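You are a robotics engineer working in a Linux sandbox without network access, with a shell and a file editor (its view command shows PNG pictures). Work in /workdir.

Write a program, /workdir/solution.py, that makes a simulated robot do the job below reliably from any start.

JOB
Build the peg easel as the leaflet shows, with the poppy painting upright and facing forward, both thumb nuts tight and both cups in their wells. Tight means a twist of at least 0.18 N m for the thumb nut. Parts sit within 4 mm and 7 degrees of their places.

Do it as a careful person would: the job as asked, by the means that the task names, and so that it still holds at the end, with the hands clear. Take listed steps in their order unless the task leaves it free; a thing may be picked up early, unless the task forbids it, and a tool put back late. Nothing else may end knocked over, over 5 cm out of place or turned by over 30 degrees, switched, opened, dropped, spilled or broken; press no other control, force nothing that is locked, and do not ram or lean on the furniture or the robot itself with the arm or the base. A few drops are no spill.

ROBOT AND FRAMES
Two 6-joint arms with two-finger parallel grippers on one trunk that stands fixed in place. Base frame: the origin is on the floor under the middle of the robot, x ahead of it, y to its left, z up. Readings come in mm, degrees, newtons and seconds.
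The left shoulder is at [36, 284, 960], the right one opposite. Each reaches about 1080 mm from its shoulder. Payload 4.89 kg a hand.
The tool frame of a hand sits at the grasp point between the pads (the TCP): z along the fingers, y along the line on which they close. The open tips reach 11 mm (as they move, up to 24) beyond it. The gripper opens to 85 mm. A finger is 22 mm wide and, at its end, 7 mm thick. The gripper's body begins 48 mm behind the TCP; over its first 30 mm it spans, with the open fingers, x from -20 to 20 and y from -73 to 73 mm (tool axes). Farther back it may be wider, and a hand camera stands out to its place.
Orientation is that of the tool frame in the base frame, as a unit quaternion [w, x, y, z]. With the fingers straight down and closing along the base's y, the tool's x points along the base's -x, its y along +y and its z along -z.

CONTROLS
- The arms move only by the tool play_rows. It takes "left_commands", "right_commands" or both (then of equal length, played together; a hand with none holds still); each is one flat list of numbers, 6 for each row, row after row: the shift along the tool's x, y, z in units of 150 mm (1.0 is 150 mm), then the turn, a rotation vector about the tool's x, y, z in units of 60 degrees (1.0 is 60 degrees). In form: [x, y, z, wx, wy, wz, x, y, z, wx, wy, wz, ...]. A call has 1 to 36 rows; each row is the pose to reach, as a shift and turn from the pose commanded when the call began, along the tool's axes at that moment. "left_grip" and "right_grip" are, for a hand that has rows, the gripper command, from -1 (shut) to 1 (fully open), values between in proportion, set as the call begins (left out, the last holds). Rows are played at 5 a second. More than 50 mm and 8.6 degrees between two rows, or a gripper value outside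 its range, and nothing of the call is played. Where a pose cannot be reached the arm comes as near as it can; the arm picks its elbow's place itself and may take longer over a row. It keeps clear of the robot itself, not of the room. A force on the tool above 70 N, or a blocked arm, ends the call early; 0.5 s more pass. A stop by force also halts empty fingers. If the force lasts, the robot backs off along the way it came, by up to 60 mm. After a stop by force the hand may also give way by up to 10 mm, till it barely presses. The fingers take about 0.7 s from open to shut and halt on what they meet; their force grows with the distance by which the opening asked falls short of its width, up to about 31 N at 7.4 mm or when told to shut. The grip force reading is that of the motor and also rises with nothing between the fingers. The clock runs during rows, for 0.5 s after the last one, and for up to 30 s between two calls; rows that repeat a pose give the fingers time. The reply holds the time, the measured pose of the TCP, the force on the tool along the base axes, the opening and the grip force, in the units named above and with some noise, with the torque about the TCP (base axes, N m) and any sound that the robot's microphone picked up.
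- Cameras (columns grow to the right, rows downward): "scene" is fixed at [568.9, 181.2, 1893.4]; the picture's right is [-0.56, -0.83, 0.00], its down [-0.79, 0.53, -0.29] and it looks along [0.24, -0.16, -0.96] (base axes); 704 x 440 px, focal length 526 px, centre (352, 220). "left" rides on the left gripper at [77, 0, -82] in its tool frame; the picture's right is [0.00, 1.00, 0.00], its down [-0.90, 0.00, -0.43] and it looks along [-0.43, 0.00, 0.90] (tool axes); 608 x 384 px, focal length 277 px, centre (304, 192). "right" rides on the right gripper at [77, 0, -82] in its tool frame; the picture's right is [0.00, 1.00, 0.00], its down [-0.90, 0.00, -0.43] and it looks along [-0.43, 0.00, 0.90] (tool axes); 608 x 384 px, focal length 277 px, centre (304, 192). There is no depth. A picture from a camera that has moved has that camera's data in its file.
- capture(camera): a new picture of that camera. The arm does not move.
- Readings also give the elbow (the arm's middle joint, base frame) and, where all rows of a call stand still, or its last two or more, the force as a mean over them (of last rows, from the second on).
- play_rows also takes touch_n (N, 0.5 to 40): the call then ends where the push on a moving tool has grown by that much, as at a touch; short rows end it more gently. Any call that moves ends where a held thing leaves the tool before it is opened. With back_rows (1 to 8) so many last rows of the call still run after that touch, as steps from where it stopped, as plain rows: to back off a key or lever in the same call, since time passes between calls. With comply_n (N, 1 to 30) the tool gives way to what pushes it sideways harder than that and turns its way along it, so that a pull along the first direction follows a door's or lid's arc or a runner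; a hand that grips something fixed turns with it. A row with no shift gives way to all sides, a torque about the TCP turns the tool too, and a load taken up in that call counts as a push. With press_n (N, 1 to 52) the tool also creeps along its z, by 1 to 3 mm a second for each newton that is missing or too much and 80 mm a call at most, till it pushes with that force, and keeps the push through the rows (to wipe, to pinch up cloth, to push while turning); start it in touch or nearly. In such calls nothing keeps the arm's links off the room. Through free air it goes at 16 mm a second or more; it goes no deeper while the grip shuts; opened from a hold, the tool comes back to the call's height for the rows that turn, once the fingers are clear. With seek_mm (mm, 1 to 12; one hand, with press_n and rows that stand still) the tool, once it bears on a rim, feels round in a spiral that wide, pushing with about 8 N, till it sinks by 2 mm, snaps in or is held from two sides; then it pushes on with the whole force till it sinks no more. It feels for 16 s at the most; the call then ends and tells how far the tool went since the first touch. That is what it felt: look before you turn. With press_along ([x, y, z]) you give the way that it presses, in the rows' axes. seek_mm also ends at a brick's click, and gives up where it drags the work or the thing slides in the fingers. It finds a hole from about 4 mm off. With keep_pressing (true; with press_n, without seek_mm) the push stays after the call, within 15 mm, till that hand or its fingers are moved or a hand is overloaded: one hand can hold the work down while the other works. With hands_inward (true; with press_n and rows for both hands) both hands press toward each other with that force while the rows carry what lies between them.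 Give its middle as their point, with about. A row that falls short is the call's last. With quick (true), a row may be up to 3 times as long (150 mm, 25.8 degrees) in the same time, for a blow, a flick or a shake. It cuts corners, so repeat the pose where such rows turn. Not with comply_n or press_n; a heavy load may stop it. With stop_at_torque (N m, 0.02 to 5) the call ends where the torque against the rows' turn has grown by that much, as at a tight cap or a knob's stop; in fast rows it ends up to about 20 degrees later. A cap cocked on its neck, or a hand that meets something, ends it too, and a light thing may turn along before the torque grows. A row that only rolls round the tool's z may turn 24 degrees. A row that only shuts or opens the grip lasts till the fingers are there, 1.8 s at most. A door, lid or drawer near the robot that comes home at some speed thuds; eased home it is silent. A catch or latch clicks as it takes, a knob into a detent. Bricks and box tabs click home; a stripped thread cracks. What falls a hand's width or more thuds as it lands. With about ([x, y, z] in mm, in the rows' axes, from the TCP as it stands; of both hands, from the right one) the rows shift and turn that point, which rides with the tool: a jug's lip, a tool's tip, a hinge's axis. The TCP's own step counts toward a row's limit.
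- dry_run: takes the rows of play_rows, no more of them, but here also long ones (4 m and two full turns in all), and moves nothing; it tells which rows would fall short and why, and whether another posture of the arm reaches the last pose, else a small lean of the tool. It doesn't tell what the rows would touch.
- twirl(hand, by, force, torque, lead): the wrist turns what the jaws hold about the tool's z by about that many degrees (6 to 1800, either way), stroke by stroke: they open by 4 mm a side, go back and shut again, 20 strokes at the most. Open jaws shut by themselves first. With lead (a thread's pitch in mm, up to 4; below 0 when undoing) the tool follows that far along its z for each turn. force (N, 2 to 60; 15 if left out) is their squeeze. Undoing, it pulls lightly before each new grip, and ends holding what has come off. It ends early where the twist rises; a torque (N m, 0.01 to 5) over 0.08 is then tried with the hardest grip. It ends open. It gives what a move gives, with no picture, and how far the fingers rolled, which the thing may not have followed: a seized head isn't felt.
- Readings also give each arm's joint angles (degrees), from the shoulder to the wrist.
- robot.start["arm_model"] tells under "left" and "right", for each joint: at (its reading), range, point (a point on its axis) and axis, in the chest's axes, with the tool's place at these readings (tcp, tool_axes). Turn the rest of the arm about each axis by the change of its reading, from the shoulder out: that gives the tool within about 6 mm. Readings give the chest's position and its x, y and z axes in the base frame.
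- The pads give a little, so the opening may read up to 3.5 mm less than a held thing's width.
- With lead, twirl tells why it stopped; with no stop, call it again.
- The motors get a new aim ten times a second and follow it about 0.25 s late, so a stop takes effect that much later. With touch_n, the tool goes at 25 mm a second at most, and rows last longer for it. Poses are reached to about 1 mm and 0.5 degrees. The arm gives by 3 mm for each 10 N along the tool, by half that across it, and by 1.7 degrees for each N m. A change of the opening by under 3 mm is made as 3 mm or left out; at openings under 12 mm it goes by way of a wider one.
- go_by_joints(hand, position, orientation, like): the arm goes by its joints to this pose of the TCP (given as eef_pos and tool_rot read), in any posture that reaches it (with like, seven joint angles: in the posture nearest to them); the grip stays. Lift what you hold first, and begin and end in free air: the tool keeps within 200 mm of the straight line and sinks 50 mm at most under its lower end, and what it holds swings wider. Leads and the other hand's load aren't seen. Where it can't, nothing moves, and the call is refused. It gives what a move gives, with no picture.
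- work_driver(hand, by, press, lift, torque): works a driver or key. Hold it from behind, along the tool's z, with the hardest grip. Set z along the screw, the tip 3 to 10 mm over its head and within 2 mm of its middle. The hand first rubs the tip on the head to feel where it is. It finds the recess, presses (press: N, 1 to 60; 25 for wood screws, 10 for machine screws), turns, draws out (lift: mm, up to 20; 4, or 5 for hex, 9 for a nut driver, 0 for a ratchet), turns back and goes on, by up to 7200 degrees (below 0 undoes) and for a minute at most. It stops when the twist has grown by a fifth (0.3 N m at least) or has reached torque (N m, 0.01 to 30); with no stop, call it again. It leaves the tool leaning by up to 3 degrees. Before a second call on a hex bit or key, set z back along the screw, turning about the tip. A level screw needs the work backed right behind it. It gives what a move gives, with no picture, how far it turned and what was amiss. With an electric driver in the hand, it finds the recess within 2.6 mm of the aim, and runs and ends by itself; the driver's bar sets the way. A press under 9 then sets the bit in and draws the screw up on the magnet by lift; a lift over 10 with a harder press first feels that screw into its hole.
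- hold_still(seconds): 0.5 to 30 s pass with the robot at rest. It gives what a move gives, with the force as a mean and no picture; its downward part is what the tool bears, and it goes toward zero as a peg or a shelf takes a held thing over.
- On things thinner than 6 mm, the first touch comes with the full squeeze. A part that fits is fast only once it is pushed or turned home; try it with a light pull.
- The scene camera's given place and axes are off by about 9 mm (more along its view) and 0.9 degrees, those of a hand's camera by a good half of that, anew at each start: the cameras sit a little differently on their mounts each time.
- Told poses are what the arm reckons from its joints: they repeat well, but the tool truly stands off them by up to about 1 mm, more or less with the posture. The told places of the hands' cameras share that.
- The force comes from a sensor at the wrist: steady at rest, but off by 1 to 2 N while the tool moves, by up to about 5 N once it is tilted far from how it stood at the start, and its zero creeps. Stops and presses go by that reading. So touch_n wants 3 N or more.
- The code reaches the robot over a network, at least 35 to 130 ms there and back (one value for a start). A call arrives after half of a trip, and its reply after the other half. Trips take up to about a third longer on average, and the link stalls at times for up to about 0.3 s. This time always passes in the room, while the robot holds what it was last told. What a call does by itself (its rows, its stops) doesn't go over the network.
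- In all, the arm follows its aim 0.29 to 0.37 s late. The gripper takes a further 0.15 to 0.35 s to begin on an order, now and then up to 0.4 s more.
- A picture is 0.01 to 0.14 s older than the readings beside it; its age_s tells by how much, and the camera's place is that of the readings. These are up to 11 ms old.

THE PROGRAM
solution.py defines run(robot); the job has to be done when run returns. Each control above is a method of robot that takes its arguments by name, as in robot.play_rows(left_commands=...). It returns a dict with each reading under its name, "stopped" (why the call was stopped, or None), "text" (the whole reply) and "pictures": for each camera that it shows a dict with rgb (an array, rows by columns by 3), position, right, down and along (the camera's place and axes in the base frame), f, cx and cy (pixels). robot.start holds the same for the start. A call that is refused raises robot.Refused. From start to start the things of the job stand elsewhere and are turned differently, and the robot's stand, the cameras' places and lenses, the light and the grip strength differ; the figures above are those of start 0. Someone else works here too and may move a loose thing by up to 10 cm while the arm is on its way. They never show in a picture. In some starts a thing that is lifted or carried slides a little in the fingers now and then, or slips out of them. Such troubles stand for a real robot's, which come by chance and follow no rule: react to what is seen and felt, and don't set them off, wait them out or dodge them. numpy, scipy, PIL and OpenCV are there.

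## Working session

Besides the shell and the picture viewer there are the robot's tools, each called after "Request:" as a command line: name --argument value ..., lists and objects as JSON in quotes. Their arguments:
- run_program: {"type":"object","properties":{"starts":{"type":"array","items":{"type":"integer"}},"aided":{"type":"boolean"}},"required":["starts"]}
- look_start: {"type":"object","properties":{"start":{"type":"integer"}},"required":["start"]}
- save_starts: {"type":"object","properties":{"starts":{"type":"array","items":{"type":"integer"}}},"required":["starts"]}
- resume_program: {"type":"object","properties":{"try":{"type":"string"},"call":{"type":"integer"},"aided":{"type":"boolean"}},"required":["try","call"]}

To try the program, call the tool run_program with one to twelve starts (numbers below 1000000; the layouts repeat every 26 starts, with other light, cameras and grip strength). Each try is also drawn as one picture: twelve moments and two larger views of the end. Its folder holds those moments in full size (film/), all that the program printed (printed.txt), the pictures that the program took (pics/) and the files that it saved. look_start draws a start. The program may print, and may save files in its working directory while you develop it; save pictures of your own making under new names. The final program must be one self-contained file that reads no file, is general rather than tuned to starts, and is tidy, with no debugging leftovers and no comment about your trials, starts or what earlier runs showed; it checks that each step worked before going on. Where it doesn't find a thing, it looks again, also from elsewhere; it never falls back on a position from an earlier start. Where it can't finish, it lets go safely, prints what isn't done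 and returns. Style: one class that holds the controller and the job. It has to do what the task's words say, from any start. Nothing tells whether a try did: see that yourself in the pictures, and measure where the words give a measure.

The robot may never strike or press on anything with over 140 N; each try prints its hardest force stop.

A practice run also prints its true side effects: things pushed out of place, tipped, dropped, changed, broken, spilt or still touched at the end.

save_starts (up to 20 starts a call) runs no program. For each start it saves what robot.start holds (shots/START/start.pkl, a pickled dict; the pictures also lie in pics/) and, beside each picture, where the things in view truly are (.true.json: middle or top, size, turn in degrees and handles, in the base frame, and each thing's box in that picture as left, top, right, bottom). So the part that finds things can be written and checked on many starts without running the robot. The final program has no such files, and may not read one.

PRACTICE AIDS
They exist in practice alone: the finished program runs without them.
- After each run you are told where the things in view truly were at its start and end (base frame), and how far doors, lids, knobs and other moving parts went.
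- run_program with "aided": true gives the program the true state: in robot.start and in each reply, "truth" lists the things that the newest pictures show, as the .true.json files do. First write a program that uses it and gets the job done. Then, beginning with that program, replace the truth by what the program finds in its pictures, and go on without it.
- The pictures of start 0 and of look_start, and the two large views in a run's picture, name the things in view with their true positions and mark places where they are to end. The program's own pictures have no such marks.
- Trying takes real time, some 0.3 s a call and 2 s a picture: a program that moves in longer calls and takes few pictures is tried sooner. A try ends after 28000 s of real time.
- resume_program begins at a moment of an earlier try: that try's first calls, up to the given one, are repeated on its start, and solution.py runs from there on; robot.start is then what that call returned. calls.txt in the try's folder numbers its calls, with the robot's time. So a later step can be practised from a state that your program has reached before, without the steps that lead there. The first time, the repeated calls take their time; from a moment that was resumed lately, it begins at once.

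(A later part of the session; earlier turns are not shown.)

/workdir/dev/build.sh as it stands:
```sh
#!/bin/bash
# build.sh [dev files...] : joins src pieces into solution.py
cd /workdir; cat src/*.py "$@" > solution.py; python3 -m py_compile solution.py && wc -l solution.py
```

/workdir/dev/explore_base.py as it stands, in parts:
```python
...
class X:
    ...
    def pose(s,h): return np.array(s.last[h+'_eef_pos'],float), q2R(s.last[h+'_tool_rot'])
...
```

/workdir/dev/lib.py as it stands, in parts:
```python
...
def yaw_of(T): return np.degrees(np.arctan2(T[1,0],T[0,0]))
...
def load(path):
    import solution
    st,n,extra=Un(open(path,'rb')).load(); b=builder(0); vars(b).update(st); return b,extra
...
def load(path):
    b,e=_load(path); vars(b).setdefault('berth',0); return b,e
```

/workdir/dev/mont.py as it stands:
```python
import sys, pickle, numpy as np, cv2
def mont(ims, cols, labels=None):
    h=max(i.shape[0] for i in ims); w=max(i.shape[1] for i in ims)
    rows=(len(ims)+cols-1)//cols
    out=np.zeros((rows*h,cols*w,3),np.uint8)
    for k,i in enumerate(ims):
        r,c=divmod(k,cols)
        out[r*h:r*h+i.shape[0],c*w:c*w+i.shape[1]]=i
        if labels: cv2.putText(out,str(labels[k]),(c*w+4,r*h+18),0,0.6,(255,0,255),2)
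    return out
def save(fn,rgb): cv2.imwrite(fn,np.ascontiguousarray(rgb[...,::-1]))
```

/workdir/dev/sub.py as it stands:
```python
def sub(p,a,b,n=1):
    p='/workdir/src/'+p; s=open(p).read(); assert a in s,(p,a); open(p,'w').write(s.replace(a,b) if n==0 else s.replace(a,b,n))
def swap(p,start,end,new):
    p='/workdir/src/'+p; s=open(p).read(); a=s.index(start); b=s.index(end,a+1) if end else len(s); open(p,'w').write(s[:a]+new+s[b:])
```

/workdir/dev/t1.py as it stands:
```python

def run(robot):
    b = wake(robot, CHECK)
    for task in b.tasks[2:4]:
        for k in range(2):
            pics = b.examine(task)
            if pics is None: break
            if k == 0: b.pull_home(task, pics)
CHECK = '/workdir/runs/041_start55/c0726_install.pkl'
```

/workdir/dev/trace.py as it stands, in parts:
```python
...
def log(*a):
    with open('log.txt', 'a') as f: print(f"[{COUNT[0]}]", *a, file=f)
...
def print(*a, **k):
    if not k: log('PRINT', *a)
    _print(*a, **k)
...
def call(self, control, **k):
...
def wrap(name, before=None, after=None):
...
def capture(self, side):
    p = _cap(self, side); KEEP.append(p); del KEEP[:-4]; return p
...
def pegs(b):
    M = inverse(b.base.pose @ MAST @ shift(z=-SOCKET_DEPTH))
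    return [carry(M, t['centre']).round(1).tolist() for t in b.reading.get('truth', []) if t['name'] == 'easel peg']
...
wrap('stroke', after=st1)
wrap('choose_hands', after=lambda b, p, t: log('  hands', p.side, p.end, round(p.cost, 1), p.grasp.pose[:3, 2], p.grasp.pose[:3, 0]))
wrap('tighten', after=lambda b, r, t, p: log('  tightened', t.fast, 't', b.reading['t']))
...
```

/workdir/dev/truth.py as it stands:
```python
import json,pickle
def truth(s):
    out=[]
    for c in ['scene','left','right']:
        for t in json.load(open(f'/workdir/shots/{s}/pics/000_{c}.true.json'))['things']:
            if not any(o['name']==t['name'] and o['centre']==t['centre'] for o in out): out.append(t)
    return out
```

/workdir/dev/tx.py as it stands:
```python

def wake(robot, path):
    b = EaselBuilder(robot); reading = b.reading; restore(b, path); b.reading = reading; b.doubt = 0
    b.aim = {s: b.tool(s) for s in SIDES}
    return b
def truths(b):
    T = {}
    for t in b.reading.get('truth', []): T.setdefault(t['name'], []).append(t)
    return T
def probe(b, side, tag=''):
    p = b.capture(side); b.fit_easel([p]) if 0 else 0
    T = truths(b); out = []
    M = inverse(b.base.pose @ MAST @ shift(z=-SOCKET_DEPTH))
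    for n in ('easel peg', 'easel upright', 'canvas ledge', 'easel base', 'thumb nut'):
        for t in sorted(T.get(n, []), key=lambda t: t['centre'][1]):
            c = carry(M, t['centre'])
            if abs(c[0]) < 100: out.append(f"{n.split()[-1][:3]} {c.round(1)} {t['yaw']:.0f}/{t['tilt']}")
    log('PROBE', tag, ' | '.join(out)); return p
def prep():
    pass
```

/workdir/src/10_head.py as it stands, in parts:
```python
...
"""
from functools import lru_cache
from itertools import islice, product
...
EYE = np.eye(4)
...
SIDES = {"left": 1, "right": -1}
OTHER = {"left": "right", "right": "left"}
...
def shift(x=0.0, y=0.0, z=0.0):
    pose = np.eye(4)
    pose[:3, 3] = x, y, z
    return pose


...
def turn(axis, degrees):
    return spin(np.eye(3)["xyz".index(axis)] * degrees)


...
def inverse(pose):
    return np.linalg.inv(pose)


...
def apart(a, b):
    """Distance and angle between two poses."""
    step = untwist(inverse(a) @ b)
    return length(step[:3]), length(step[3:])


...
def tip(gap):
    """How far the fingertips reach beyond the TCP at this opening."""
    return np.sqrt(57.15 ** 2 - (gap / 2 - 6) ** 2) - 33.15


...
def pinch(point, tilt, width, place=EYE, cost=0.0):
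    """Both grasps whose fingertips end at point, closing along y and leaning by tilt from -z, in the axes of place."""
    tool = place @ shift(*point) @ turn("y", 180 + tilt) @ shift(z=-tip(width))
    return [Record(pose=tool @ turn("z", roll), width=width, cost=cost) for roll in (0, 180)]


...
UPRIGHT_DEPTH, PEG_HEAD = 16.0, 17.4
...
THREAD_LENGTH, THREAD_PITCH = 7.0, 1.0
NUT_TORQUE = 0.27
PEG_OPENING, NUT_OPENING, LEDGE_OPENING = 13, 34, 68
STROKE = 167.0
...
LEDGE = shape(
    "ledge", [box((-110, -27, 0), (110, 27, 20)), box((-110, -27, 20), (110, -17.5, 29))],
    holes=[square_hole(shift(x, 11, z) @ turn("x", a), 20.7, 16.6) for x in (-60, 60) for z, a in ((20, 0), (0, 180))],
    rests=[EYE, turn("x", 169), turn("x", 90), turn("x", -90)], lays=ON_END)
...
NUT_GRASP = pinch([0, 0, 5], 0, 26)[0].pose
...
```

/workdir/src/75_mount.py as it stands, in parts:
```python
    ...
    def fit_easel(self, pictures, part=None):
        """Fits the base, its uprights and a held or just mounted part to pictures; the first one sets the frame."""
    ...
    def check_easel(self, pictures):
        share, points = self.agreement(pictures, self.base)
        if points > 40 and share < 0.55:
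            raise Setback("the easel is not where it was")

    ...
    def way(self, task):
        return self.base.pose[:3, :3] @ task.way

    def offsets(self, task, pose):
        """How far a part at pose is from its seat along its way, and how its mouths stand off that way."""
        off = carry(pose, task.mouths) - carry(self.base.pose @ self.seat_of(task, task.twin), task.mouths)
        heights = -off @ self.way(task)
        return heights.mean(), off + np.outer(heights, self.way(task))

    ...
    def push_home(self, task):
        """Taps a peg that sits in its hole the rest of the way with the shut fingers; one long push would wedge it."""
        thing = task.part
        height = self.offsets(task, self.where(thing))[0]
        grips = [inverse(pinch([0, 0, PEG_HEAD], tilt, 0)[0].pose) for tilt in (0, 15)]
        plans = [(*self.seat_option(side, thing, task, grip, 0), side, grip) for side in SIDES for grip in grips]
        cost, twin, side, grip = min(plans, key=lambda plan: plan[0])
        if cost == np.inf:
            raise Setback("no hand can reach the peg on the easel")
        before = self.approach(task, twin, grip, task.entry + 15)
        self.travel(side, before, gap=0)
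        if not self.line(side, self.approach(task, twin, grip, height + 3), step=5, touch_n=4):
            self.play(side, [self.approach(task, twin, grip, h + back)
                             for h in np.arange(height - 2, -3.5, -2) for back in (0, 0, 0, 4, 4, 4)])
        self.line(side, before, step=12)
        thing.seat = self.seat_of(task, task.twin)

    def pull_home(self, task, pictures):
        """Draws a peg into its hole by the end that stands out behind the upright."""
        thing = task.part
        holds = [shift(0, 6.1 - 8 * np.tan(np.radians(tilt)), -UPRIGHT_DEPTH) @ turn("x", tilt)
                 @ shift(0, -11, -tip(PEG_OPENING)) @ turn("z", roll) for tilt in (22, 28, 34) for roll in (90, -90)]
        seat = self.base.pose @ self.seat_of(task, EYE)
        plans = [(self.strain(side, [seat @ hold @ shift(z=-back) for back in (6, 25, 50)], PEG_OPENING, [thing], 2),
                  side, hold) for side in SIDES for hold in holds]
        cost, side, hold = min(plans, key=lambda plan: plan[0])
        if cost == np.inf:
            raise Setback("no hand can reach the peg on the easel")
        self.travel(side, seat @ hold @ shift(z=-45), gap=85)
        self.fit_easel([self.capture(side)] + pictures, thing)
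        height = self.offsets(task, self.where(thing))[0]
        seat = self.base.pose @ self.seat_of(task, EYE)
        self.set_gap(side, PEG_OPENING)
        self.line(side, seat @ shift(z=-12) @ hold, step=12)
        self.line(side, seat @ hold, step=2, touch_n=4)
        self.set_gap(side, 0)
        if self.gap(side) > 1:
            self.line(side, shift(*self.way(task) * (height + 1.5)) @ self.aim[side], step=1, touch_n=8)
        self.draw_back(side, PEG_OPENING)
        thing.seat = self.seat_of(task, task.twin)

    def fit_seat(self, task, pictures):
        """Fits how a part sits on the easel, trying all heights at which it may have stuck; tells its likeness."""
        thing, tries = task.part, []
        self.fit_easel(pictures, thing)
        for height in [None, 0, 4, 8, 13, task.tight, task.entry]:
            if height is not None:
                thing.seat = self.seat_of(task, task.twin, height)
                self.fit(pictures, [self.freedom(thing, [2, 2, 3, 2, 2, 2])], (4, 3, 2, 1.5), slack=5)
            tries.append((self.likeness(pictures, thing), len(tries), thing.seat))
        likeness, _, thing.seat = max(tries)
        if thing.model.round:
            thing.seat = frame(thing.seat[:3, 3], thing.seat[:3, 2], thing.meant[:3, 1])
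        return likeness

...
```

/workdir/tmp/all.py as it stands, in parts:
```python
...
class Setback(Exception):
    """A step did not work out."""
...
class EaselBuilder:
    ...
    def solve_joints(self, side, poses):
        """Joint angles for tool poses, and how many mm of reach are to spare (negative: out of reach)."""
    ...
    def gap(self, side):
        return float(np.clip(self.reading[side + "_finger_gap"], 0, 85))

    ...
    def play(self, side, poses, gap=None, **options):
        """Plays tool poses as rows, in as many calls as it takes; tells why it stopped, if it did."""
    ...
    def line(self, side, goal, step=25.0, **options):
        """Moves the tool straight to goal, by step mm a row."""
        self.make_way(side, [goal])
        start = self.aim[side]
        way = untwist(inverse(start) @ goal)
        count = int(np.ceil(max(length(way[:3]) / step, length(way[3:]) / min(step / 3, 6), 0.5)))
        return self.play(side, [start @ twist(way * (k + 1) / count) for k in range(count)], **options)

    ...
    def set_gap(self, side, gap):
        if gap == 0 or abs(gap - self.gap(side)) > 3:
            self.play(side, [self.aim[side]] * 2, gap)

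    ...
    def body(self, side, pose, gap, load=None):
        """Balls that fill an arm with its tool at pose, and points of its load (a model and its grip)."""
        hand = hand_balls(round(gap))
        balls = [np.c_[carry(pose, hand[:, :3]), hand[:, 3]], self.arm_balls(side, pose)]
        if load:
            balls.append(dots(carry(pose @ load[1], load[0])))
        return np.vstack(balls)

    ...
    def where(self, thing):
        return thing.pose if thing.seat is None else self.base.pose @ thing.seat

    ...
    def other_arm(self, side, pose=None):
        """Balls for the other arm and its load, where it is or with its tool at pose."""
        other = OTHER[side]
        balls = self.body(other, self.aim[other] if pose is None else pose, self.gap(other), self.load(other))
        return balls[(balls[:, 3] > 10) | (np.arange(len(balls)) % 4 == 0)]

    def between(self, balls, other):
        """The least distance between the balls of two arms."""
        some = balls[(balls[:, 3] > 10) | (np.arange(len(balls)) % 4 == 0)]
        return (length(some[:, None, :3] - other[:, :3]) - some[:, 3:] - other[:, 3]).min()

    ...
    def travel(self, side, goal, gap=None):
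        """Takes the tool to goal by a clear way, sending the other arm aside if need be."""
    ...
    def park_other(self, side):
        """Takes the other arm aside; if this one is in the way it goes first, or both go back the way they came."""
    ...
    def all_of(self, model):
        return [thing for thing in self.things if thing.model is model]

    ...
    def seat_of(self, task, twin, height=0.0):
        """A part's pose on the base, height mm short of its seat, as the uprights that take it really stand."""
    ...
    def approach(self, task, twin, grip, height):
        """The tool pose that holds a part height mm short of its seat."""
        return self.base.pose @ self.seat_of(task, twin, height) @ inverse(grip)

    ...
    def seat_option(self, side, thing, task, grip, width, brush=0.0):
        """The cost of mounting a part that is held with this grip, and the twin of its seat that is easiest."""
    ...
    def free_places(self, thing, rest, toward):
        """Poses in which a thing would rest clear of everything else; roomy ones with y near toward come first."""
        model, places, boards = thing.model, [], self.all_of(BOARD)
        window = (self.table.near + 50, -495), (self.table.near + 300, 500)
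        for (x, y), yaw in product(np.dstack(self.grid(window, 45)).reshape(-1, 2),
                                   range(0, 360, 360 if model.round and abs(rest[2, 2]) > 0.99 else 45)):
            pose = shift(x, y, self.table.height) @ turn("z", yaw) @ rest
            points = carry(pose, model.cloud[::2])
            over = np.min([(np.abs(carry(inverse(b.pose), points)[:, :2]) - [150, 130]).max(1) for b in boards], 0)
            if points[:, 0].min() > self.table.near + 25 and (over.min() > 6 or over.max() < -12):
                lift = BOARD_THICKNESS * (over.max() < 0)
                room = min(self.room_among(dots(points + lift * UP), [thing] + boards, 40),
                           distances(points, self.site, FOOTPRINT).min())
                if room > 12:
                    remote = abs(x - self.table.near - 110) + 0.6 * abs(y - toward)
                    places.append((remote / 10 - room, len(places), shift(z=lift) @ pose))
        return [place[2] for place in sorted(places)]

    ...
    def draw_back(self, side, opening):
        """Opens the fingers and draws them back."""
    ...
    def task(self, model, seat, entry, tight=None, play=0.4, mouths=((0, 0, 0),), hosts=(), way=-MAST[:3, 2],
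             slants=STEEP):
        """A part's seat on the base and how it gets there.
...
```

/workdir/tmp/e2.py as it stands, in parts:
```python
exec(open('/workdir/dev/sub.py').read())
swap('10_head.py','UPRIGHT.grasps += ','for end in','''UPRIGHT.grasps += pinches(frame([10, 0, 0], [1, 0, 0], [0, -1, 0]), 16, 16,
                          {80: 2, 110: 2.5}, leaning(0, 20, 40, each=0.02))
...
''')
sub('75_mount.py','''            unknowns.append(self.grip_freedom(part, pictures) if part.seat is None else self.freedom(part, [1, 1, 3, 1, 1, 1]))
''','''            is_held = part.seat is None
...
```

Request:
resume_program --try "041_start55" --call 726 --aided true

```text
start 55: the program ran to its end; ended at 1571 s after 45 calls; force stops 0; side effects: none; picture: runs/045_start55/film.png
truly, at the start (base frame, mm): easel base middle [856.0, -35.0, 770.0], turned -98.0 degrees; easel upright middle [814.0, 203.0, 754.0], turned -90.0 degrees; easel peg middle [763.0, 372.0, 754.0], turned 10.0 degrees; dipper cup middle [690.0, 263.0, 761.0], turned 8.0 degrees; easel upright middle [814.0, 147.0, 754.0], turned -90.0 degrees; easel peg middle [749.0, 292.0, 754.0], turned -66.0 degrees; dipper cup middle [678.0, -322.0, 761.0], turned 93.0 degrees; canvas ledge middle [810.0, -216.0, 760.0], turned 0.0 degrees; poppy field painting middle [810.0, -400.0, 811.0], turned 180.0 degrees; top canvas holder middle [855.0, -306.0, 757.0], turned 0.0 degrees; head rail middle [867.0, 270.0, 754.0], turned 13.0 degrees; thumb nut middle [831.0, 372.0, 753.0], turned 113.0 degrees; thumb nut middle [717.0, 353.0, 753.0], turned 19.0 degrees; upright parts board middle [811.0, 243.0, 758.0], turned -90.0 degrees; ledge parts board middle [810.0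, -305.0, 753.0], turned -90.0 degrees
truly, at the end (base frame, mm): easel base middle [753.0, -9.0, 770.0], turned 87.0 degrees; easel upright middle [721.0, 53.0, 892.0], turned 87.0 degrees; easel peg middle [735.0, -68.0, 815.0], turned 89.0 degrees; dipper cup middle [690.0, 263.0, 761.0], turned 8.0 degrees; easel upright middle [714.0, -67.0, 892.0], turned 87.0 degrees; easel peg middle [745.0, 51.0, 816.0], turned 82.0 degrees; dipper cup middle [678.0, -322.0, 761.0], turned 93.0 degrees; canvas ledge middle [740.0, -8.0, 838.0], turned 87.0 degrees; poppy field painting middle [731.0, -7.0, 908.0], turned 87.0 degrees; top canvas holder middle [711.0, -6.0, 973.0], turned 87.0 degrees; head rail middle [692.0, -6.0, 1002.0], turned -93.0 degrees; thumb nut middle [694.0, 54.0, 1017.0], turned 54.0 degrees; thumb nut middle [688.0, -65.0, 1017.0], turned -86.0 degrees; upright parts board middle [811.0, 243.0, 758.0], turned -90.0 degrees; ledge parts board middle [810.0, -305.0, 753.0], turned -90.0 degrees; peg easel leaflet middle [1130.0, 301.0, 873.0], turned -97.0 degrees
```

```bash
cd /workdir && cut -c1-200 runs/045_start55/log.txt; ls runs/045_start55
```

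```text
[728]      pegs 1491.4 [[-60.8, -5.5, 55.0], [58.8, -10.1, 55.1]]
[731]      pegs 1497.0 [[-60.8, -5.5, 55.0], [58.8, -10.1, 55.1]]
[731]   fit base [-0.13 -1.07 -0.82 -0.21  0.1  -0.04] part [ 0.29  0.53  0.61  0.35 -3.33  0.01] like [0.83 0.67 0.35 0.14] tops [-1.8 -2.4 -0.2] [-0.4 -0.1  0.3]
[731] EXAMINED peg like 0.56 height 5.0 miss [1.9] lean 3.3 not home
[731]     TRUE easel peg [737.0, -70.0, 815.0] 88.0 81 on mast [-60.8  -5.   55.9]
[731]     TRUE easel peg [749.0, 49.0, 816.0] 81.0 82 on mast [58.7 -9.5 56.2]
[734]      pegs 1502.4 [[-60.8, -5.0, 55.9], [58.7, -9.5, 56.2]]
[734]   fit base [ 0.21 -0.15  0.68 -0.   -0.03 -0.19] part [ 0.16 -0.73  4.87  0.82 -2.74  0.03] like [0.72 0.83 0.68 0.26 0.58 0.22] tops [ 0.1 -1.1  0.4] [-0.8  0.1  0.6]
[737]     l  {'touch_n': 4} pos [705.5  52.7 812.8] F [ 0.6  1.7 -2.1] T [-0.12 -0.28 -0.29] gap 12.8  
[738]     l  {'left_grip': -1.0} pos [705.5  52.8 812.7] F [ 0.9  1.6 -1.8] T [-0.09 -0.25 -0.22] gap 5.5  
[739]     l  {'touch_n': 8} pos [701.3  53.3 812.7] F [ 4.8  1.3 -0.7] T [-0.1  -0.32 -0.24] gap 5.5  
[745]      pegs 1524.7 [[-60.1, -2.9, 55.7], [59.3, -5.1, 56.4]]
[748]      pegs 1529.5 [[-60.1, -2.9, 55.7], [59.3, -5.1, 56.4]]
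[748]   fit base [-0.51  3.25  0.03  0.05  0.1   0.89] part [-0.14  1.73  4.   -1.   -1.12  0.21] like [0.72 0.84 0.43 0.59] tops [ 0.6 -0.9 -0. ] [ 0.  -0.9  0.1]
[748] EXAMINED peg like 0.58 height 4.1 miss [1.2] lean 5.2 not home
[748]     TRUE easel peg [735.0, -69.0, 815.0] 88.0 81 on mast [-59.5  -5.   55.1]
[748]     TRUE easel peg [745.0, 50.0, 816.0] 82.0 82 on mast [59.8 -9.1 55.6]
[751]      pegs 1533.7 [[-59.5, -5.0, 55.1], [59.8, -9.1, 55.6]]
[754]      pegs 1539.3 [[-59.5, -5.0, 55.1], [59.8, -9.1, 55.6]]
[754]   fit base [ 0.61 -0.41 -0.42 -0.08 -0.17  0.22] part [-0.35 -0.16  0.65 -0.1  -3.09 -0.  ] like [0.86 0.79 0.61 0.25] tops [ 0.8 -0.4  0.2] [ 0.6 -0.3  0.2]
[754] EXAMINED peg like 0.57 height 0.6 miss [0.8] lean 3.0 HOME
[754]     TRUE easel peg [735.0, -69.0, 815.0] 88.0 81 on mast [-59.9  -4.6  55.8]
[754]     TRUE easel peg [745.0, 50.0, 816.0] 82.0 82 on mast [59.5 -9.1 55.9]
[757]      pegs 1544.3 [[-59.9, -4.6, 55.8], [59.5, -9.1, 55.9]]
[757]   fit base [-0.2  -0.13  0.36  0.1   0.09 -0.03] part [-0.31 -0.06  0.72 -0.9  -2.98 -0.02] like [0.82 0.86 0.79 0.22 0.6  0.24] tops [ 0.7 -0.5  0. ] [ 0.6 -0.3  0. ]
[760]     r  {'touch_n': 4} pos [696.5 -66.4 809.3] F [-3.1 -5.1  4.7] T [0.29 0.71 0.73] gap 12.5  
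[761]     r  {'right_grip': -1.0} pos [697.1 -65.8 809.5] F [-1.9 -5.7  4.6] T [0.32 0.66 0.81] gap 6.0  
[762]     r  {'touch_n': 8} pos [696.6 -65.8 809.5] F [ 1.9 -5.1  4.5] T [0.32 0.66 0.85] gap 6.0  
[768]      pegs 1565.3 [[-58.8, -4.3, 55.3], [60.5, -8.7, 55.7]]
[771]      pegs 1570.8 [[-58.8, -4.3, 55.3], [60.5, -8.7, 55.7]]
[771]   fit base [ 1.82 -0.27 -0.46 -0.04 -0.08 -0.13] part [ 0.12  0.62  0.37 -0.38 -2.29 -0.16] like [0.84 0.77 0.58 0.28] tops [ 0.5 -0.4  0.2] [ 0.2 -0.3  0.3]
[771] EXAMINED peg like 0.58 height 0.3 miss [1.1] lean 2.3 HOME
[771]     TRUE easel peg [735.0, -68.0, 815.0] 89.0 81 on mast [-60.5  -4.3  55.9]
[771]     TRUE easel peg [745.0, 51.0, 816.0] 82.0 82 on mast [58.8 -8.4 56.1]
calls.txt
film
film.png
log.txt
o0731_examine.jpg
o0731_fit.jpg
o0734_fit.jpg
o0748_examine.jpg
o0748_fit.jpg
o0754_examine.jpg
o0754_fit.jpg
o0757_fit.jpg
o0771_examine.jpg
o0771_fit.jpg
pics
printed.txt
solution.py
```

```bash
cd /workdir && python3 - <<'E'
exec(open('dev/sub.py').read())
swap('75_mount.py','    def pull_home(','    def fit_seat(','')
sub('75_mount.py','''        grips = [inverse(pinch([0, 0, PEG_HEAD], tilt, 0)[0].pose) for tilt in (0, 15)]
''','''        pushes = [pinch([0, 0, PEG_HEAD], tilt, 0)[0] for tilt in (0, 15)] + pinch([-6, 0, PEG_HEAD + 11], 90, 0)
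        grips = [inverse(push.pose) for push in pushes]
''')
sub('75_mount.py','''        plans = [(*self.seat_option(side, thing, task, grip, 0), side, grip) for side in SIDES for grip in grips]
        cost, twin, side, grip = min(plans, key=lambda plan: plan[0])
''','''        plans = [(*self.seat_option(side, thing, task, grip, 0), side, grip) for side in SIDES for grip in grips]
        cost, twin, side, grip = min(plans, key=lambda plan: plan[0] - 4 * plan[3][2, 2] ** 2)
''')
open('src/77_nut.py','w').write('''
    # ------------------------------------------------------------ work with both hands

    def ledge_pose(self):
        return self.base.pose @ self.seat_of(next(task for task in self.tasks if task.model is LEDGE), EYE)

    def choose_hands(self, task, options, gap, rolls=(0,)):
        """The best option (side, grip, cost) for a hand at a mounted part, with the other one's grasp on the ledge."""
        plans = []
        for side, grip, cost in options:
            tool = self.approach(task, EYE, grip, 0)
            cost += self.strain(side, [tool @ shift(z=-back) for back in (6, 25, 55)], gap, [task.part], 2)
            bodies = [self.body(side, tool @ turn("z", roll) @ shift(z=-back), gap) for roll in rolls for back in (0, 55)]
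            for end, tilt in product((1, -1) * int(cost < np.inf), (45, 53, 61)):
                for grasp in pinch([87 * end, 0, 5], tilt * end, 54):
                    path = [self.ledge_pose() @ grasp.pose @ shift(z=-back) for back in (0, 30, 60)]
                    room = min(self.between(body, self.other_arm(side, pose)) for body in bodies for pose in path[::2])
                    if room > 15:
                        strain = self.strain(OTHER[side], path, LEDGE_OPENING, self.all_of(LEDGE)) + 40 / room
                        plans.append(Record(cost=cost + strain - tilt / 30, side=side, grip=grip, gap=gap, end=end,
                                            grasp=grasp))
        plan = min((plan for plan in plans if plan.cost < np.inf), key=lambda plan: plan.cost, default=None)
        if plan is None:
            raise Setback(f"the hands cannot reach the {task.model.name} and the ledge at once")
        return plan

    def reach_in(self, side, goal):
        self.line(side, goal @ shift(z=-22))
        if self.line(side, goal, step=5, touch_n=6) and apart(self.tool(side), goal)[0] > 2.5:
            raise Setback("the fingers met something at the easel")

    @contextmanager
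    def hands_at(self, task, plan, pictures, height):
        """Sets open fingers round a part, height mm short of its seat, while the other hand holds the ledge.

        That keeps the light easel from sliding along, and takes the weight off the pegs.
        """
        side, helper = plan.side, OTHER[plan.side]
        waiting = self.ledge_pose() @ plan.grasp.pose @ shift(z=-60)
        self.park_other(helper)
        self.travel(helper, waiting, gap=LEDGE_OPENING)
        self.travel(side, self.approach(task, EYE, plan.grip, 0) @ shift(z=-55), gap=max(plan.gap, NUT_OPENING))
        if apart(self.aim[helper], waiting)[0] > 5:
            raise Setback("the arms block each other")
        latest = [self.capture(side), self.capture(helper)]
        self.fit_easel(latest + pictures, task.part)
        self.check_easel(latest)
        hold, pivot = self.ledge_pose() @ plan.grasp.pose, self.ledge_pose() @ shift(95 * plan.end, 0, 10)
        try:
            self.set_gap(side, plan.gap)
            self.reach_in(helper, hold)
            self.set_gap(helper, 0)
            if abs(self.gap(helper) - 53) > 5:
                raise Setback("the fingers missed the ledge")
            self.play(helper, [pivot @ shift(z=2) @ turn("y", 1.2 * plan.end) @ inverse(pivot) @ hold] * 3)
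            self.reach_in(side, self.approach(task, EYE, plan.grip, height))
            yield
            task.part.seat = self.seat_of(task, task.twin)
        finally:
            self.draw_back(side, plan.gap)
            if self.gap(helper) < LEDGE_OPENING - 5:
                self.play(helper, [hold] * 3)
            self.draw_back(helper, LEDGE_OPENING)

    def pull_home(self, task, pictures):
        """Draws a peg under the ledge into its hole, by the end that stands out behind the upright."""
        options = []
        for side, tilt, roll in product(SIDES, (22, 28, 34), (90, -90)):
            corner = shift(0, 6.1 - 8 * np.tan(np.radians(tilt)), 0.5 - UPRIGHT_DEPTH) @ turn("x", tilt)
            options.append((side, inverse(corner @ shift(0, -11, -tip(PEG_OPENING)) @ turn("z", roll)), tilt / 6))
        plan = self.choose_hands(task, options, PEG_OPENING)
        with self.hands_at(task, plan, pictures, 0):
            self.set_gap(plan.side, 0)
            if self.gap(plan.side) > 1:
                self.line(plan.side, shift(*10 * self.way(task)) @ self.aim[plan.side], step=1, touch_n=9)

    def wrist_roll(self, side, pose):
        """The last joint's angle at a pose, counted so that turning a nut on lowers it."""
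        return SIDES[side] * self.solve_joints(side, pose)[0][5]

    def stroke(self, side, goal, gap, sink=0.0, **options):
        """Sets the fingers and rolls the wrist to the angle goal, sinking by sink mm; tells why it stopped, if so."""
        degrees = self.wrist_roll(side, self.aim[side]) - goal
        shares = np.linspace(0, 1, 1 + int(np.ceil(abs(degrees) / 23.9)))
        rows = np.outer(shares, [0, 0, sink / 150, 0, 0, degrees / 60])
        options.update({side + "_commands": rows.ravel().tolist(), side + "_grip": gap / 42.5 - 1})
        stopped = self.call("play_rows", **options)["stopped"]
        self.aim[side] = self.tool(side) if stopped else self.aim[side] @ shift(z=sink) @ turn("z", degrees)
        return stopped

    def run_down(self, side, height):
        """Turns a nut that is height mm short of its seat till the twist rises twice in a row; tells whether it did."""
        stops, rolled = 0, 0.0
        while not stops and rolled < 360 * (THREAD_LENGTH + 2) / THREAD_PITCH:
            sink = min(2 * STROKE / 360 * THREAD_PITCH, height)
            self.stroke(side, STROKE, NUT_OPENING)
            stops = int(bool(self.stroke(side, -STROKE, 21, sink, stop_at_torque=0.12)))
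            height, rolled = height - sink, rolled + 2 * STROKE
        for _ in range(4):
            reply = self.call("twirl", hand=side, by=360, force=15, torque=NUT_TORQUE, lead=THREAD_PITCH * (height > 1))
            self.aim[side], rolled = self.tool(side), reply["fingers rolled"]
            height -= rolled / 360 * THREAD_PITCH
            stops = stops + 1 if "twist" in (reply["stopped"] or "") and (rolled < 45 or not stops) else 0
            if stops == 2:
                return True
        return False

    def tighten(self, task, pictures):
        """Tightens a nut that sits on its stud."""
        height = float(np.clip(self.offsets(task, self.where(task.part))[0], 0, THREAD_LENGTH))
        tool = self.approach(task, EYE, inverse(NUT_GRASP), 0)
        options = [(side, inverse(turn("z", -self.wrist_roll(side, tool)) @ NUT_GRASP), 0) for side in SIDES]
        plan = self.choose_hands(task, options, NUT_OPENING, range(0, 360, 45))
        with self.hands_at(task, plan, pictures, height):
            task.fast = self.run_down(plan.side, height)
''')
sub('10_head.py','from functools import','from contextlib import contextmanager\nfrom functools import')
s=open('dev/trace.py').read()
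s=s.replace("wrap('choose_hands', after=lambda b, p, t: log('  hands', p.side, p.end, round(p.cost, 1), p.grasp.pose[:3, 2], p.grasp.pose[:3, 0]))","wrap('choose_hands', after=lambda b, p, t, *a: log('  hands', p.side, p.end, round(p.cost, 1), t.model.name, p.grasp.pose[:3, 2], p.grasp.pose[:3, 0], 'grip', inverse(p.grip)[:3, 2], inverse(p.grip)[:3, 0]))\nwrap('pull_home', before=lambda b, t, p: log('PULL')); wrap('push_home', before=lambda b, t: log('PUSH'))")
open('dev/trace.py','w').write(s)
E
dev/build.sh dev/trace.py dev/tx.py dev/t1.py
```

```text
2550 solution.py
```

Request:
resume_program --try "041_start55" --call 726 --aided true

```text
start 55: the program ran to its end; ended at 1633 s after 72 calls; force stops 0; side effects: none; picture: runs/046_start55/film.png
truly, at the start (base frame, mm): easel base middle [856.0, -35.0, 770.0], turned -98.0 degrees; easel upright middle [814.0, 203.0, 754.0], turned -90.0 degrees; easel peg middle [763.0, 372.0, 754.0], turned 10.0 degrees; dipper cup middle [690.0, 263.0, 761.0], turned 8.0 degrees; easel upright middle [814.0, 147.0, 754.0], turned -90.0 degrees; easel peg middle [749.0, 292.0, 754.0], turned -66.0 degrees; dipper cup middle [678.0, -322.0, 761.0], turned 93.0 degrees; canvas ledge middle [810.0, -216.0, 760.0], turned 0.0 degrees; poppy field painting middle [810.0, -400.0, 811.0], turned 180.0 degrees; top canvas holder middle [855.0, -306.0, 757.0], turned 0.0 degrees; head rail middle [867.0, 270.0, 754.0], turned 13.0 degrees; thumb nut middle [831.0, 372.0, 753.0], turned 113.0 degrees; thumb nut middle [717.0, 353.0, 753.0], turned 19.0 degrees; upright parts board middle [811.0, 243.0, 758.0], turned -90.0 degrees; ledge parts board middle [810.0, -305.0, 753.0], turned -90.0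 degrees
truly, at the end (base frame, mm): easel base middle [754.0, -11.0, 770.0], turned 85.0 degrees; easel upright middle [724.0, 52.0, 892.0], turned 85.0 degrees; easel peg middle [734.0, -70.0, 815.0], turned 87.0 degrees; dipper cup middle [690.0, 263.0, 761.0], turned 8.0 degrees; easel upright middle [713.0, -67.0, 892.0], turned 84.0 degrees; easel peg middle [753.0, 48.0, 816.0], turned 80.0 degrees; dipper cup middle [678.0, -322.0, 761.0], turned 93.0 degrees; canvas ledge middle [742.0, -10.0, 838.0], turned 84.0 degrees; poppy field painting middle [733.0, -9.0, 908.0], turned 84.0 degrees; top canvas holder middle [712.0, -7.0, 973.0], turned 85.0 degrees; head rail middle [694.0, -6.0, 1002.0], turned -95.0 degrees; thumb nut middle [698.0, 54.0, 1017.0], turned 52.0 degrees; thumb nut middle [687.0, -65.0, 1017.0], turned -88.0 degrees; upright parts board middle [811.0, 243.0, 758.0], turned -90.0 degrees; ledge parts board middle [810.0, -305.0, 753.0], turned -90.0 degrees; peg easel leaflet middle [1130.0, 301.0, 873.0], turned -97.0 degrees
```

```bash
cd /workdir && cut -c1-200 runs/046_start55/log.txt | grep -v TRUE
```

```text
[728]      pegs 1491.4 [[-60.8, -5.5, 55.0], [58.8, -10.1, 55.1]]
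[731]      pegs 1496.9 [[-60.8, -5.5, 55.0], [58.8, -10.1, 55.1]]
[731]   fit base [-0.12 -1.07 -0.83 -0.21  0.08 -0.05] part [ 0.38 -0.3   0.72  0.06 -3.32  0.  ] like [0.83 0.68 0.35 0.19] tops [-1.6 -2.2 -0.4] [-0.3 -0.2  0.5]
[731] EXAMINED peg like 0.57 height 5.1 miss [1.4] lean 3.2 not home
[731] PULL
[731]   hands left -1 6.7 peg [ 0.87  0.   -0.48] [0.48 0.   0.87] grip [ 0.   -0.47  0.88] [ 0.   -0.88 -0.47]
[738]      pegs 1517.8 [[-60.8, -5.0, 55.9], [58.8, -9.5, 56.2]]
[739]      pegs 1517.8 [[-60.8, -5.0, 55.9], [58.8, -9.5, 56.2]]
[739]   fit base [ 0.18 -0.57  0.94  0.05 -0.02 -0.1 ] part [ 0.18 -0.87  4.85  0.46 -2.86  0.01] like [0.74 0.97 0.83 0.68 0.27 0.   0.59 0.23] tops [ 0.1 -0.9  0.4] [-0.4  0.3  0.5]
[742]     r  {'touch_n': 6} pos [ 737.  -113.8  839.5] F [ 0.3 -2.2  3.3] T [-0.25  0.12  0.02] gap 68.5  
[743]     r  {'right_grip': -1.0} pos [ 736.8 -113.9  839.5] F [ 0.  -2.8  3.1] T [-0.2   0.11  0.04] gap 54.0  
[746]     l  {'touch_n': 6} pos [706.9  52.3 811.7] F [ 0.2  2.4 -2.6] T [-0.12 -0.26 -0.36] gap 13.2  
[747]     l  {'left_grip': -1.0} pos [706.6  52.4 811.9] F [-0.6  1.9 -1.7] T [-0.08 -0.38 -0.3 ] gap 0.0  
[756]      pegs 1548.2 [[-60.9, -5.2, 54.9], [58.9, -13.5, 54.3]]
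[760]      pegs 1554.0 [[-60.9, -5.2, 54.9], [58.9, -13.5, 54.3]]
[760]   fit base [-0.23 -0.93 -0.52 -0.02  0.11  0.03] part [-0.3   0.03  1.98  0.12 -0.75  0.09] like [0.74 0.75 0.23 0.3 ] tops [ 0.6 -0.9 -0. ] [-1.1 -1.   0.1]
[760] EXAMINED peg like 0.58 height 8.3 miss [1.3] lean 7.2 not home
[764]      pegs 1563.7 [[-60.8, -4.4, 55.5], [59.0, -12.8, 55.1]]
[767]      pegs 1569.2 [[-60.8, -4.4, 55.5], [59.0, -12.8, 55.1]]
[767]   fit base [ 0.04 -0.28 -0.14 -0.04 -0.13  0.07] part [-0.28  0.56  0.1   0.39 -3.51  0.01] like [0.85 0.86 0.67 0.38] tops [ 0.4 -0.4  0.4] [ 0.1 -0.6  0.1]
[767] EXAMINED peg like 0.63 height 0.1 miss [1.4] lean 3.6 HOME
[767] PULL
[767]   hands right 1 5.3 peg [-0.87  0.   -0.48] [-0.48  0.    0.87] grip [ 0.   -0.37  0.93] [ 0.   -0.93 -0.37]
[776]      pegs 1592.9 [[-60.6, -4.2, 55.8], [59.1, -12.6, 55.2]]
[777]      pegs 1592.9 [[-60.6, -4.2, 55.8], [59.1, -12.6, 55.2]]
[777]   fit base [ 0.22 -0.27  0.43 -0.02 -0.   -0.06] part [-0.44 -0.11  0.24 -0.11 -3.56 -0.  ] like [0.88 0.92 0.85 0.87 0.29 0.   0.65 0.36] tops [ 0.5 -0.4  0.2] [ 0.7 -0.9  0.1]
[780]     l  {'touch_n': 6} pos [752.7  95.3 837.9] F [-1.4  0.7  0. ] T [-0.07 -0.12  0.23] gap 68.0  
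[781]     l  {'left_grip': -1.0} pos [752.5  95.4 837.8] F [-2.  1.  0.] T [-0.08 -0.13  0.24] gap 54.0  
[784]     r  {'touch_n': 6} pos [700.9 -66.6 810.5] F [-2.9 -5.2  5. ] T [0.31 0.67 0.75] gap 13.2  
[785]     r  {'right_grip': -1.0} pos [701.1 -66.1 810.4] F [-1.1 -5.1  4.9] T [0.32 0.7  0.83] gap 6.0  
[786]     r  {'touch_n': 9} pos [694.9 -66.3 809.1] F [-0.1 -5.5  5.5] T [0.32 0.69 0.73] gap 6.0 stopped in row 10 (right hand): TOUCH 
[795]      pegs 1627.2 [[-61.1, 0.0, 56.3]]
[798]      pegs 1632.7 [[-61.1, 0.0, 56.3], [57.9, -11.3, 55.0]]
[798]   fit base [-0.72  3.3  -0.51  0.03 -0.01 -1.46] part [-0.1   0.94  7.52 -0.05 -0.66 -0.11] like [0.84 0.77 0.34 0.17] tops [ 0.6 -0.5  0.1] [ 0.5 -0.7  0.4]
[798] EXAMINED peg like 0.57 height -0.0 miss [0.5] lean 0.7 HOME
```

```bash
cd /workdir && export OMP_NUM_THREADS=1 OPENBLAS_NUM_THREADS=1 && cat > tmp/r1.py <<'E'
exec(open('dev/lib.py').read())
for d in sorted(glob.glob('runs/04[01]_start*'))[:12:1]:
  C=sorted(glob.glob(d+'/c*_install.pkl'))
  b,_=load(C[-1])
  if not b.tasks[9].done: continue
  print(d, b.base.pose[:2,3], round(yaw_of(b.base.pose)), round(b.table.near))
  for task in b.tasks[2:4]:
    end=task.hosts[0]; R=[]
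    for side,tilt,roll in product(SIDES,(22,28,34),(90,-90)):
      corner = shift(0, 6.1 - 8 * np.tan(np.radians(tilt)), 0.5 - UPRIGHT_DEPTH) @ turn("x", tilt)
      grip=inverse(corner @ shift(0, -11, -tip(PEG_OPENING)) @ turn("z", roll)); tool=b.approach(task,EYE,grip,0)
      c=b.strain(side, [tool @ shift(z=-back) for back in (6, 25, 55)], 13, [task.part], 2)
      if c==np.inf: continue
      for t2,x in product((20,30,45,53,61),(87,95)):
        for k,g in enumerate(pinch([x*end,0,5],t2*end,54)):
          path=[b.ledge_pose()@g.pose@shift(z=-back) for back in (0,30,60)]
          st=b.strain(OTHER[side],path,68,b.all_of(LEDGE))
          if st==np.inf: continue
          b.reading[OTHER[side]+'_finger_gap']=68
          room=min(b.between(b.body(side,tool@shift(z=-back),13),b.other_arm(side,p)) for back in (0,55) for p in path[::2])
          R.append((round(float(room)),side,tilt,roll,t2,x,k,round(float(st),1)))
    print('   ',end,sorted(R,reverse=True)[:2])
E
python3 tmp/r1.py
```

```text
runs/040_start52 [799.81  -8.29] 88 662
    1 [(20, 'right', 28, 90, 61, 95, 0, 0.7), (20, 'right', 28, 90, 53, 95, 0, 0.7)]
    -1 [(19, 'left', 22, -90, 61, 95, 1, 0.7), (19, 'left', 22, -90, 53, 95, 1, 0.7)]
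runs/041_start55 [755.09 -10.91] 86 610
    1 [(20, 'right', 28, 90, 61, 95, 0, 0.7), (20, 'right', 28, 90, 53, 95, 0, 0.7)]
    -1 [(19, 'left', 22, -90, 61, 95, 1, 0.7), (19, 'left', 22, -90, 53, 95, 1, 0.7)]
runs/041_start56 [798.21  29.31] 92 659
    1 [(23, 'right', 22, -90, 53, 95, 0, 0.7), (23, 'right', 22, -90, 45, 95, 0, 2.2)]
    -1 [(17, 'left', 22, -90, 61, 95, 1, 0.8), (17, 'left', 22, -90, 53, 95, 1, 0.8)]
runs/041_start59 [799.94  93.82] 99 662
    1 [(19, 'right', 28, 90, 61, 95, 0, 0.7), (19, 'right', 28, 90, 53, 95, 0, 0.7)]
    -1 [(20, 'left', 22, 90, 61, 95, 1, 0.7), (20, 'left', 22, 90, 53, 95, 1, 0.8)]
runs/041_start60 [ 758.98 -125.91] 77 612
    1 [(20, 'right', 28, 90, 61, 95, 0, 0.7), (20, 'right', 28, 90, 53, 95, 0, 0.7)]
    -1 [(18, 'left', 28, 90, 61, 95, 1, 0.7), (18, 'left', 28, -90, 61, 95, 1, 0.7)]
runs/041_start61 [757.76 -58.71] 83 610
    1 [(20, 'right', 28, 90, 61, 95, 0, 0.7), (20, 'right', 28, 90, 53, 95, 0, 0.7)]
    -1 [(18, 'left', 28, 90, 61, 95, 1, 0.7), (18, 'left', 28, -90, 61, 95, 1, 0.7)]
runs/041_start62 [800.57  -9.36] 88 661
    1 [(20, 'right', 22, -90, 61, 95, 0, 0.7), (20, 'right', 22, -90, 53, 95, 0, 0.7)]
    -1 [(19, 'left', 22, -90, 61, 95, 1, 0.7), (19, 'left', 22, -90, 53, 95, 1, 0.7)]
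runs/041_start63 [758.03  -7.84] 86 611
    1 [(20, 'right', 28, 90, 61, 95, 0, 0.6), (20, 'right', 28, 90, 53, 95, 0, 0.7)]
    -1 [(19, 'left', 22, -90, 61, 95, 1, 0.7), (19, 'left', 22, -90, 53, 95, 1, 0.7)]
runs/041_start67 [ 756.72 -118.68] 76 610
    1 [(20, 'right', 28, 90, 61, 95, 0, 0.7), (20, 'right', 28, 90, 53, 95, 0, 0.7)]
    -1 [(18, 'left', 28, 90, 61, 95, 1, 0.7), (18, 'left', 28, -90, 61, 95, 1, 0.7)]
runs/041_start71 [798.16  -5.58] 87 660
    1 [(20, 'right', 28, 90, 61, 95, 0, 0.7), (20, 'right', 28, 90, 53, 95, 0, 0.7)]
    -1 [(19, 'left', 22, -90, 61, 95, 1, 0.7), (19, 'left', 22, -90, 53, 95, 1, 0.7)]
runs/041_start76 [798.28  -5.14] 88 661
    1 [(20, 'right', 22, -90, 61, 95, 0, 0.7), (20, 'right', 22, -90, 53, 95, 0, 0.7)]
    -1 [(19, 'left', 22, -90, 61, 95, 1, 0.7), (19, 'left', 22, -90, 53, 95, 1, 0.7)]
```

```bash
cd /workdir && python3 - <<'E'
exec(open('dev/sub.py').read())
sub('77_nut.py','def choose_hands(self, task, options, gap, rolls=(0,)):','def choose_hands(self, task, options, gap, spots, rolls):')
sub('77_nut.py','''            for end, tilt in product((1, -1) * int(cost < np.inf), (45, 53, 61)):
                for grasp in pinch([87 * end, 0, 5], tilt * end, 54):''','''            for spot, tilt in product(spots, (45, 53, 61)) if cost < np.inf else ():
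                for grasp in pinch([spot, 0, 5], tilt * np.sign(spot), 54):''')
sub('77_nut.py','if room > 15:','if room > 12:')
sub('77_nut.py','''gap=gap, end=end,
                                            grasp=grasp))''','''gap=gap,
                                            end=np.sign(spot), grasp=grasp))''')
sub('77_nut.py','NUT_OPENING, range(0, 360, 45))','NUT_OPENING, (87, -87), range(0, 360, 45))')
sub('77_nut.py','0.5 - UPRIGHT_DEPTH)','-UPRIGHT_DEPTH)')
swap('77_nut.py','        plan = self.choose_hands(task, options, PEG_OPENING)','    def wrist_roll','''        plan, way = self.choose_hands(task, options, PEG_OPENING, [95 * task.hosts[0]], [0]), self.way(task)
        with self.hands_at(task, plan, pictures, -2):
            self.line(plan.side, shift(*-6 * way) @ self.aim[plan.side], step=0.7, touch_n=3)
            self.set_gap(plan.side, 0)
            if self.gap(plan.side) > 1:
                self.line(plan.side, shift(*11 * way) @ self.aim[plan.side], step=1, touch_n=8)

''')
E
dev/build.sh dev/trace.py dev/tx.py dev/t1.py
```

```text
2551 solution.py
```

Request:
resume_program --try "041_start55" --call 726 --aided true

```text
start 55: the program ran to its end; ended at 1638 s after 75 calls; force stops 0; side effects: none; picture: runs/047_start55/film.png
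truly, at the start (base frame, mm): easel base middle [856.0, -35.0, 770.0], turned -98.0 degrees; easel upright middle [814.0, 203.0, 754.0], turned -90.0 degrees; easel peg middle [763.0, 372.0, 754.0], turned 10.0 degrees; dipper cup middle [690.0, 263.0, 761.0], turned 8.0 degrees; easel upright middle [814.0, 147.0, 754.0], turned -90.0 degrees; easel peg middle [749.0, 292.0, 754.0], turned -66.0 degrees; dipper cup middle [678.0, -322.0, 761.0], turned 93.0 degrees; canvas ledge middle [810.0, -216.0, 760.0], turned 0.0 degrees; poppy field painting middle [810.0, -400.0, 811.0], turned 180.0 degrees; top canvas holder middle [855.0, -306.0, 757.0], turned 0.0 degrees; head rail middle [867.0, 270.0, 754.0], turned 13.0 degrees; thumb nut middle [831.0, 372.0, 753.0], turned 113.0 degrees; thumb nut middle [717.0, 353.0, 753.0], turned 19.0 degrees; upright parts board middle [811.0, 243.0, 758.0], turned -90.0 degrees; ledge parts board middle [810.0, -305.0, 753.0], turned -90.0 degrees
truly, at the end (base frame, mm): easel base middle [755.0, -10.0, 770.0], turned 86.0 degrees; easel upright middle [724.0, 52.0, 892.0], turned 86.0 degrees; easel peg middle [736.0, -69.0, 815.0], turned 88.0 degrees; dipper cup middle [690.0, 263.0, 761.0], turned 8.0 degrees; easel upright middle [716.0, -68.0, 892.0], turned 86.0 degrees; easel peg middle [757.0, 50.0, 816.0], turned 90.0 degrees; dipper cup middle [678.0, -322.0, 761.0], turned 93.0 degrees; canvas ledge middle [743.0, -9.0, 837.0], turned 86.0 degrees; poppy field painting middle [734.0, -8.0, 908.0], turned 86.0 degrees; top canvas holder middle [714.0, -7.0, 972.0], turned 86.0 degrees; head rail middle [695.0, -7.0, 1002.0], turned -94.0 degrees; thumb nut middle [698.0, 54.0, 1017.0], turned 53.0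 degrees; thumb nut middle [689.0, -66.0, 1017.0], turned -87.0 degrees; ledge parts board middle [810.0, -305.0, 753.0], turned -90.0 degrees; upright parts board middle [811.0, 243.0, 758.0], turned -90.0 degrees
```

```bash
cd /workdir && cut -c1-200 runs/047_start55/log.txt | grep -v TRUE
```

```text
[728]      pegs 1491.4 [[-60.8, -5.5, 55.0], [58.8, -10.1, 55.1]]
[731]      pegs 1496.9 [[-60.8, -5.5, 55.0], [58.8, -10.1, 55.1]]
[731]   fit base [-0.29 -0.9  -0.76 -0.23  0.07 -0.04] part [ 0.29  0.02  1.1   0.16 -3.42  0.  ] like [0.84 0.68 0.37 0.17] tops [-1.5 -2.3 -0.3] [-0.6 -0.2  0.5]
[731] EXAMINED peg like 0.58 height 5.0 miss [1.3] lean 3.0 not home
[731] PULL
[731]   hands right 1 9.1 peg [-0.87  0.   -0.48] [-0.48  0.    0.87] grip [ 0.   -0.47  0.88] [ 0.   -0.88 -0.47]
[740]      pegs 1520.0 [[-60.6, -5.1, 55.8], [58.9, -9.7, 56.1]]
[741]      pegs 1520.0 [[-60.6, -5.1, 55.8], [58.9, -9.7, 56.1]]
[741]   fit base [ 0.37 -1.13  0.64  0.02 -0.07 -0.06] part [ 0.19 -0.57  5.1   0.67 -2.96  0.02] like [0.8  0.93 0.84 0.67 0.27 0.   0.61 0.22] tops [-1.7 -2.3 -0.1] [-0.8 -0.4  0.2]
[744]     l  {'touch_n': 6} pos [750.  102.4 838.1] F [-1.6  0.1  0.1] T [-0.02 -0.16  0.22] gap 68.8  
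[745]     l  {'left_grip': -1.0} pos [749.9 102.5 838.1] F [-1.6  0.8 -0.3] T [-0.08 -0.13  0.17] gap 54.5  
[748]     r  {'touch_n': 6} pos [705.1  53.5 810.6] F [-1.8 -4.7  5. ] T [0.34 0.66 0.68] gap 13.5  
[749]     r  {'touch_n': 3} pos [707.2  53.1 811.2] F [-1.7 -5.3  3.8] T [0.35 0.5  0.74] gap 13.5 stopped in row 7 (right hand): TOUCH 
[750]     r  {'right_grip': -1.0} pos [707.2  53.  811.1] F [-1.7 -5.   4.4] T [0.34 0.57 0.72] gap 0.0 stopped in row 2 (right hand): the held thing left the tool 
[759]      pegs 1552.9 [[-60.8, -4.9, 55.2], [60.2, -16.3, 54.9]]
[761]      pegs 1556.1 [[-60.8, -4.9, 55.2], [60.2, -16.3, 54.9]]
[761]   fit base [-0.46  0.22 -0.45  0.02  0.16 -0.32] part [-2.06  0.74  0.84  0.02 -0.58  0.2 ] like [0.74 0.74 0.11 0.3 ] tops [ 0.8 -3.4 -0. ] [-0.5 -0.4  0.1]
[761] EXAMINED peg like 0.58 height 11.4 miss [0.9] lean 5.9 not home
[765]      pegs 1565.0 [[-60.6, -5.5, 55.4], [60.4, -16.3, 55.6]]
[768]      pegs 1570.6 [[-60.6, -5.5, 55.4], [60.4, -16.3, 55.6]]
[768]   fit base [ 0.66 -0.59  0.13 -0.03 -0.18  0.17] part [-0.14  0.37  0.76 -0.45 -3.67 -0.01] like [0.84 0.76 0.61 0.25] tops [ 0.7 -0.5  0.3] [ 0.3 -0.6  0.1]
[768] EXAMINED peg like 0.59 height 0.7 miss [1.3] lean 3.7 HOME
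[768] PULL
[768]   hands left -1 7.6 peg [ 0.87  0.   -0.48] [0.48 0.   0.87] grip [ 0.   -0.37  0.93] [ 0.   -0.93 -0.37]
[778]      pegs 1597.6 [[-61.0, -4.8, 55.6], [60.0, -15.9, 55.3]]
[779]      pegs 1597.6 [[-61.0, -4.8, 55.6], [60.0, -15.9, 55.3]]
[779]   fit base [-0.4  -0.12  0.67  0.08  0.09  0.02] part [-0.22  0.36  0.69 -0.78 -3.62 -0.03] like [0.79 0.96 0.84 0.75 0.25 0.   0.61 0.24] tops [ 0.7 -0.2  0.3] [ 0.7 -0.4  0.4]
[782]     r  {'touch_n': 6} pos [ 736.4 -121.1  839.5] F [ 0.5 -2.7  3.1] T [-0.21  0.13  0.08] gap 68.5  
[783]     r  {'right_grip': -1.0} pos [ 736.4 -121.1  839.5] F [ 0.5 -2.5  3. ] T [-0.21  0.16  0.11] gap 54.5  
[786]     l  {'touch_n': 6} pos [698.3 -66.9 810. ] F [ 0.7  1.5 -2.2] T [-0.06 -0.32 -0.27] gap 13.2  
[787]     l  {'touch_n': 3} pos [699.4 -67.3 809.9] F [ 0.5  1.9 -1.9] T [-0.06 -0.28 -0.32] gap 13.2 stopped in row 5 (left hand): TOUCH 
[788]     l  {'left_grip': -1.0} pos [699.4 -67.3 809.8] F [ 1.1  1.9 -1.6] T [-0.06 -0.23 -0.31] gap 5.5  
[789]     l  {'touch_n': 8} pos [697.3 -66.4 809.3] F [ 0.8  2.5 -2.6] T [-0.06 -0.39 -0.31] gap 5.5 stopped in row 8 (left hand): TOUCH 
[798]      pegs 1631.8 [[-59.9, -2.4, 55.3], [60.3, -15.3, 53.8]]
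[801]      pegs 1637.7 [[-59.9, -2.4, 55.3], [60.3, -15.3, 53.8]]
[801]   fit base [ 0.32  1.27 -1.01 -0.14 -0.06 -0.07] part [-0.15 -0.12  0.66 -0.37 -1.65 -0.17] like [0.81 0.72 0.61 0.26] tops [ 0.7 -0.8 -0.1] [ 0.6 -0.2 -0. ]
[801] EXAMINED peg like 0.57 height 0.6 miss [0.8] lean 2.0 HOME
```

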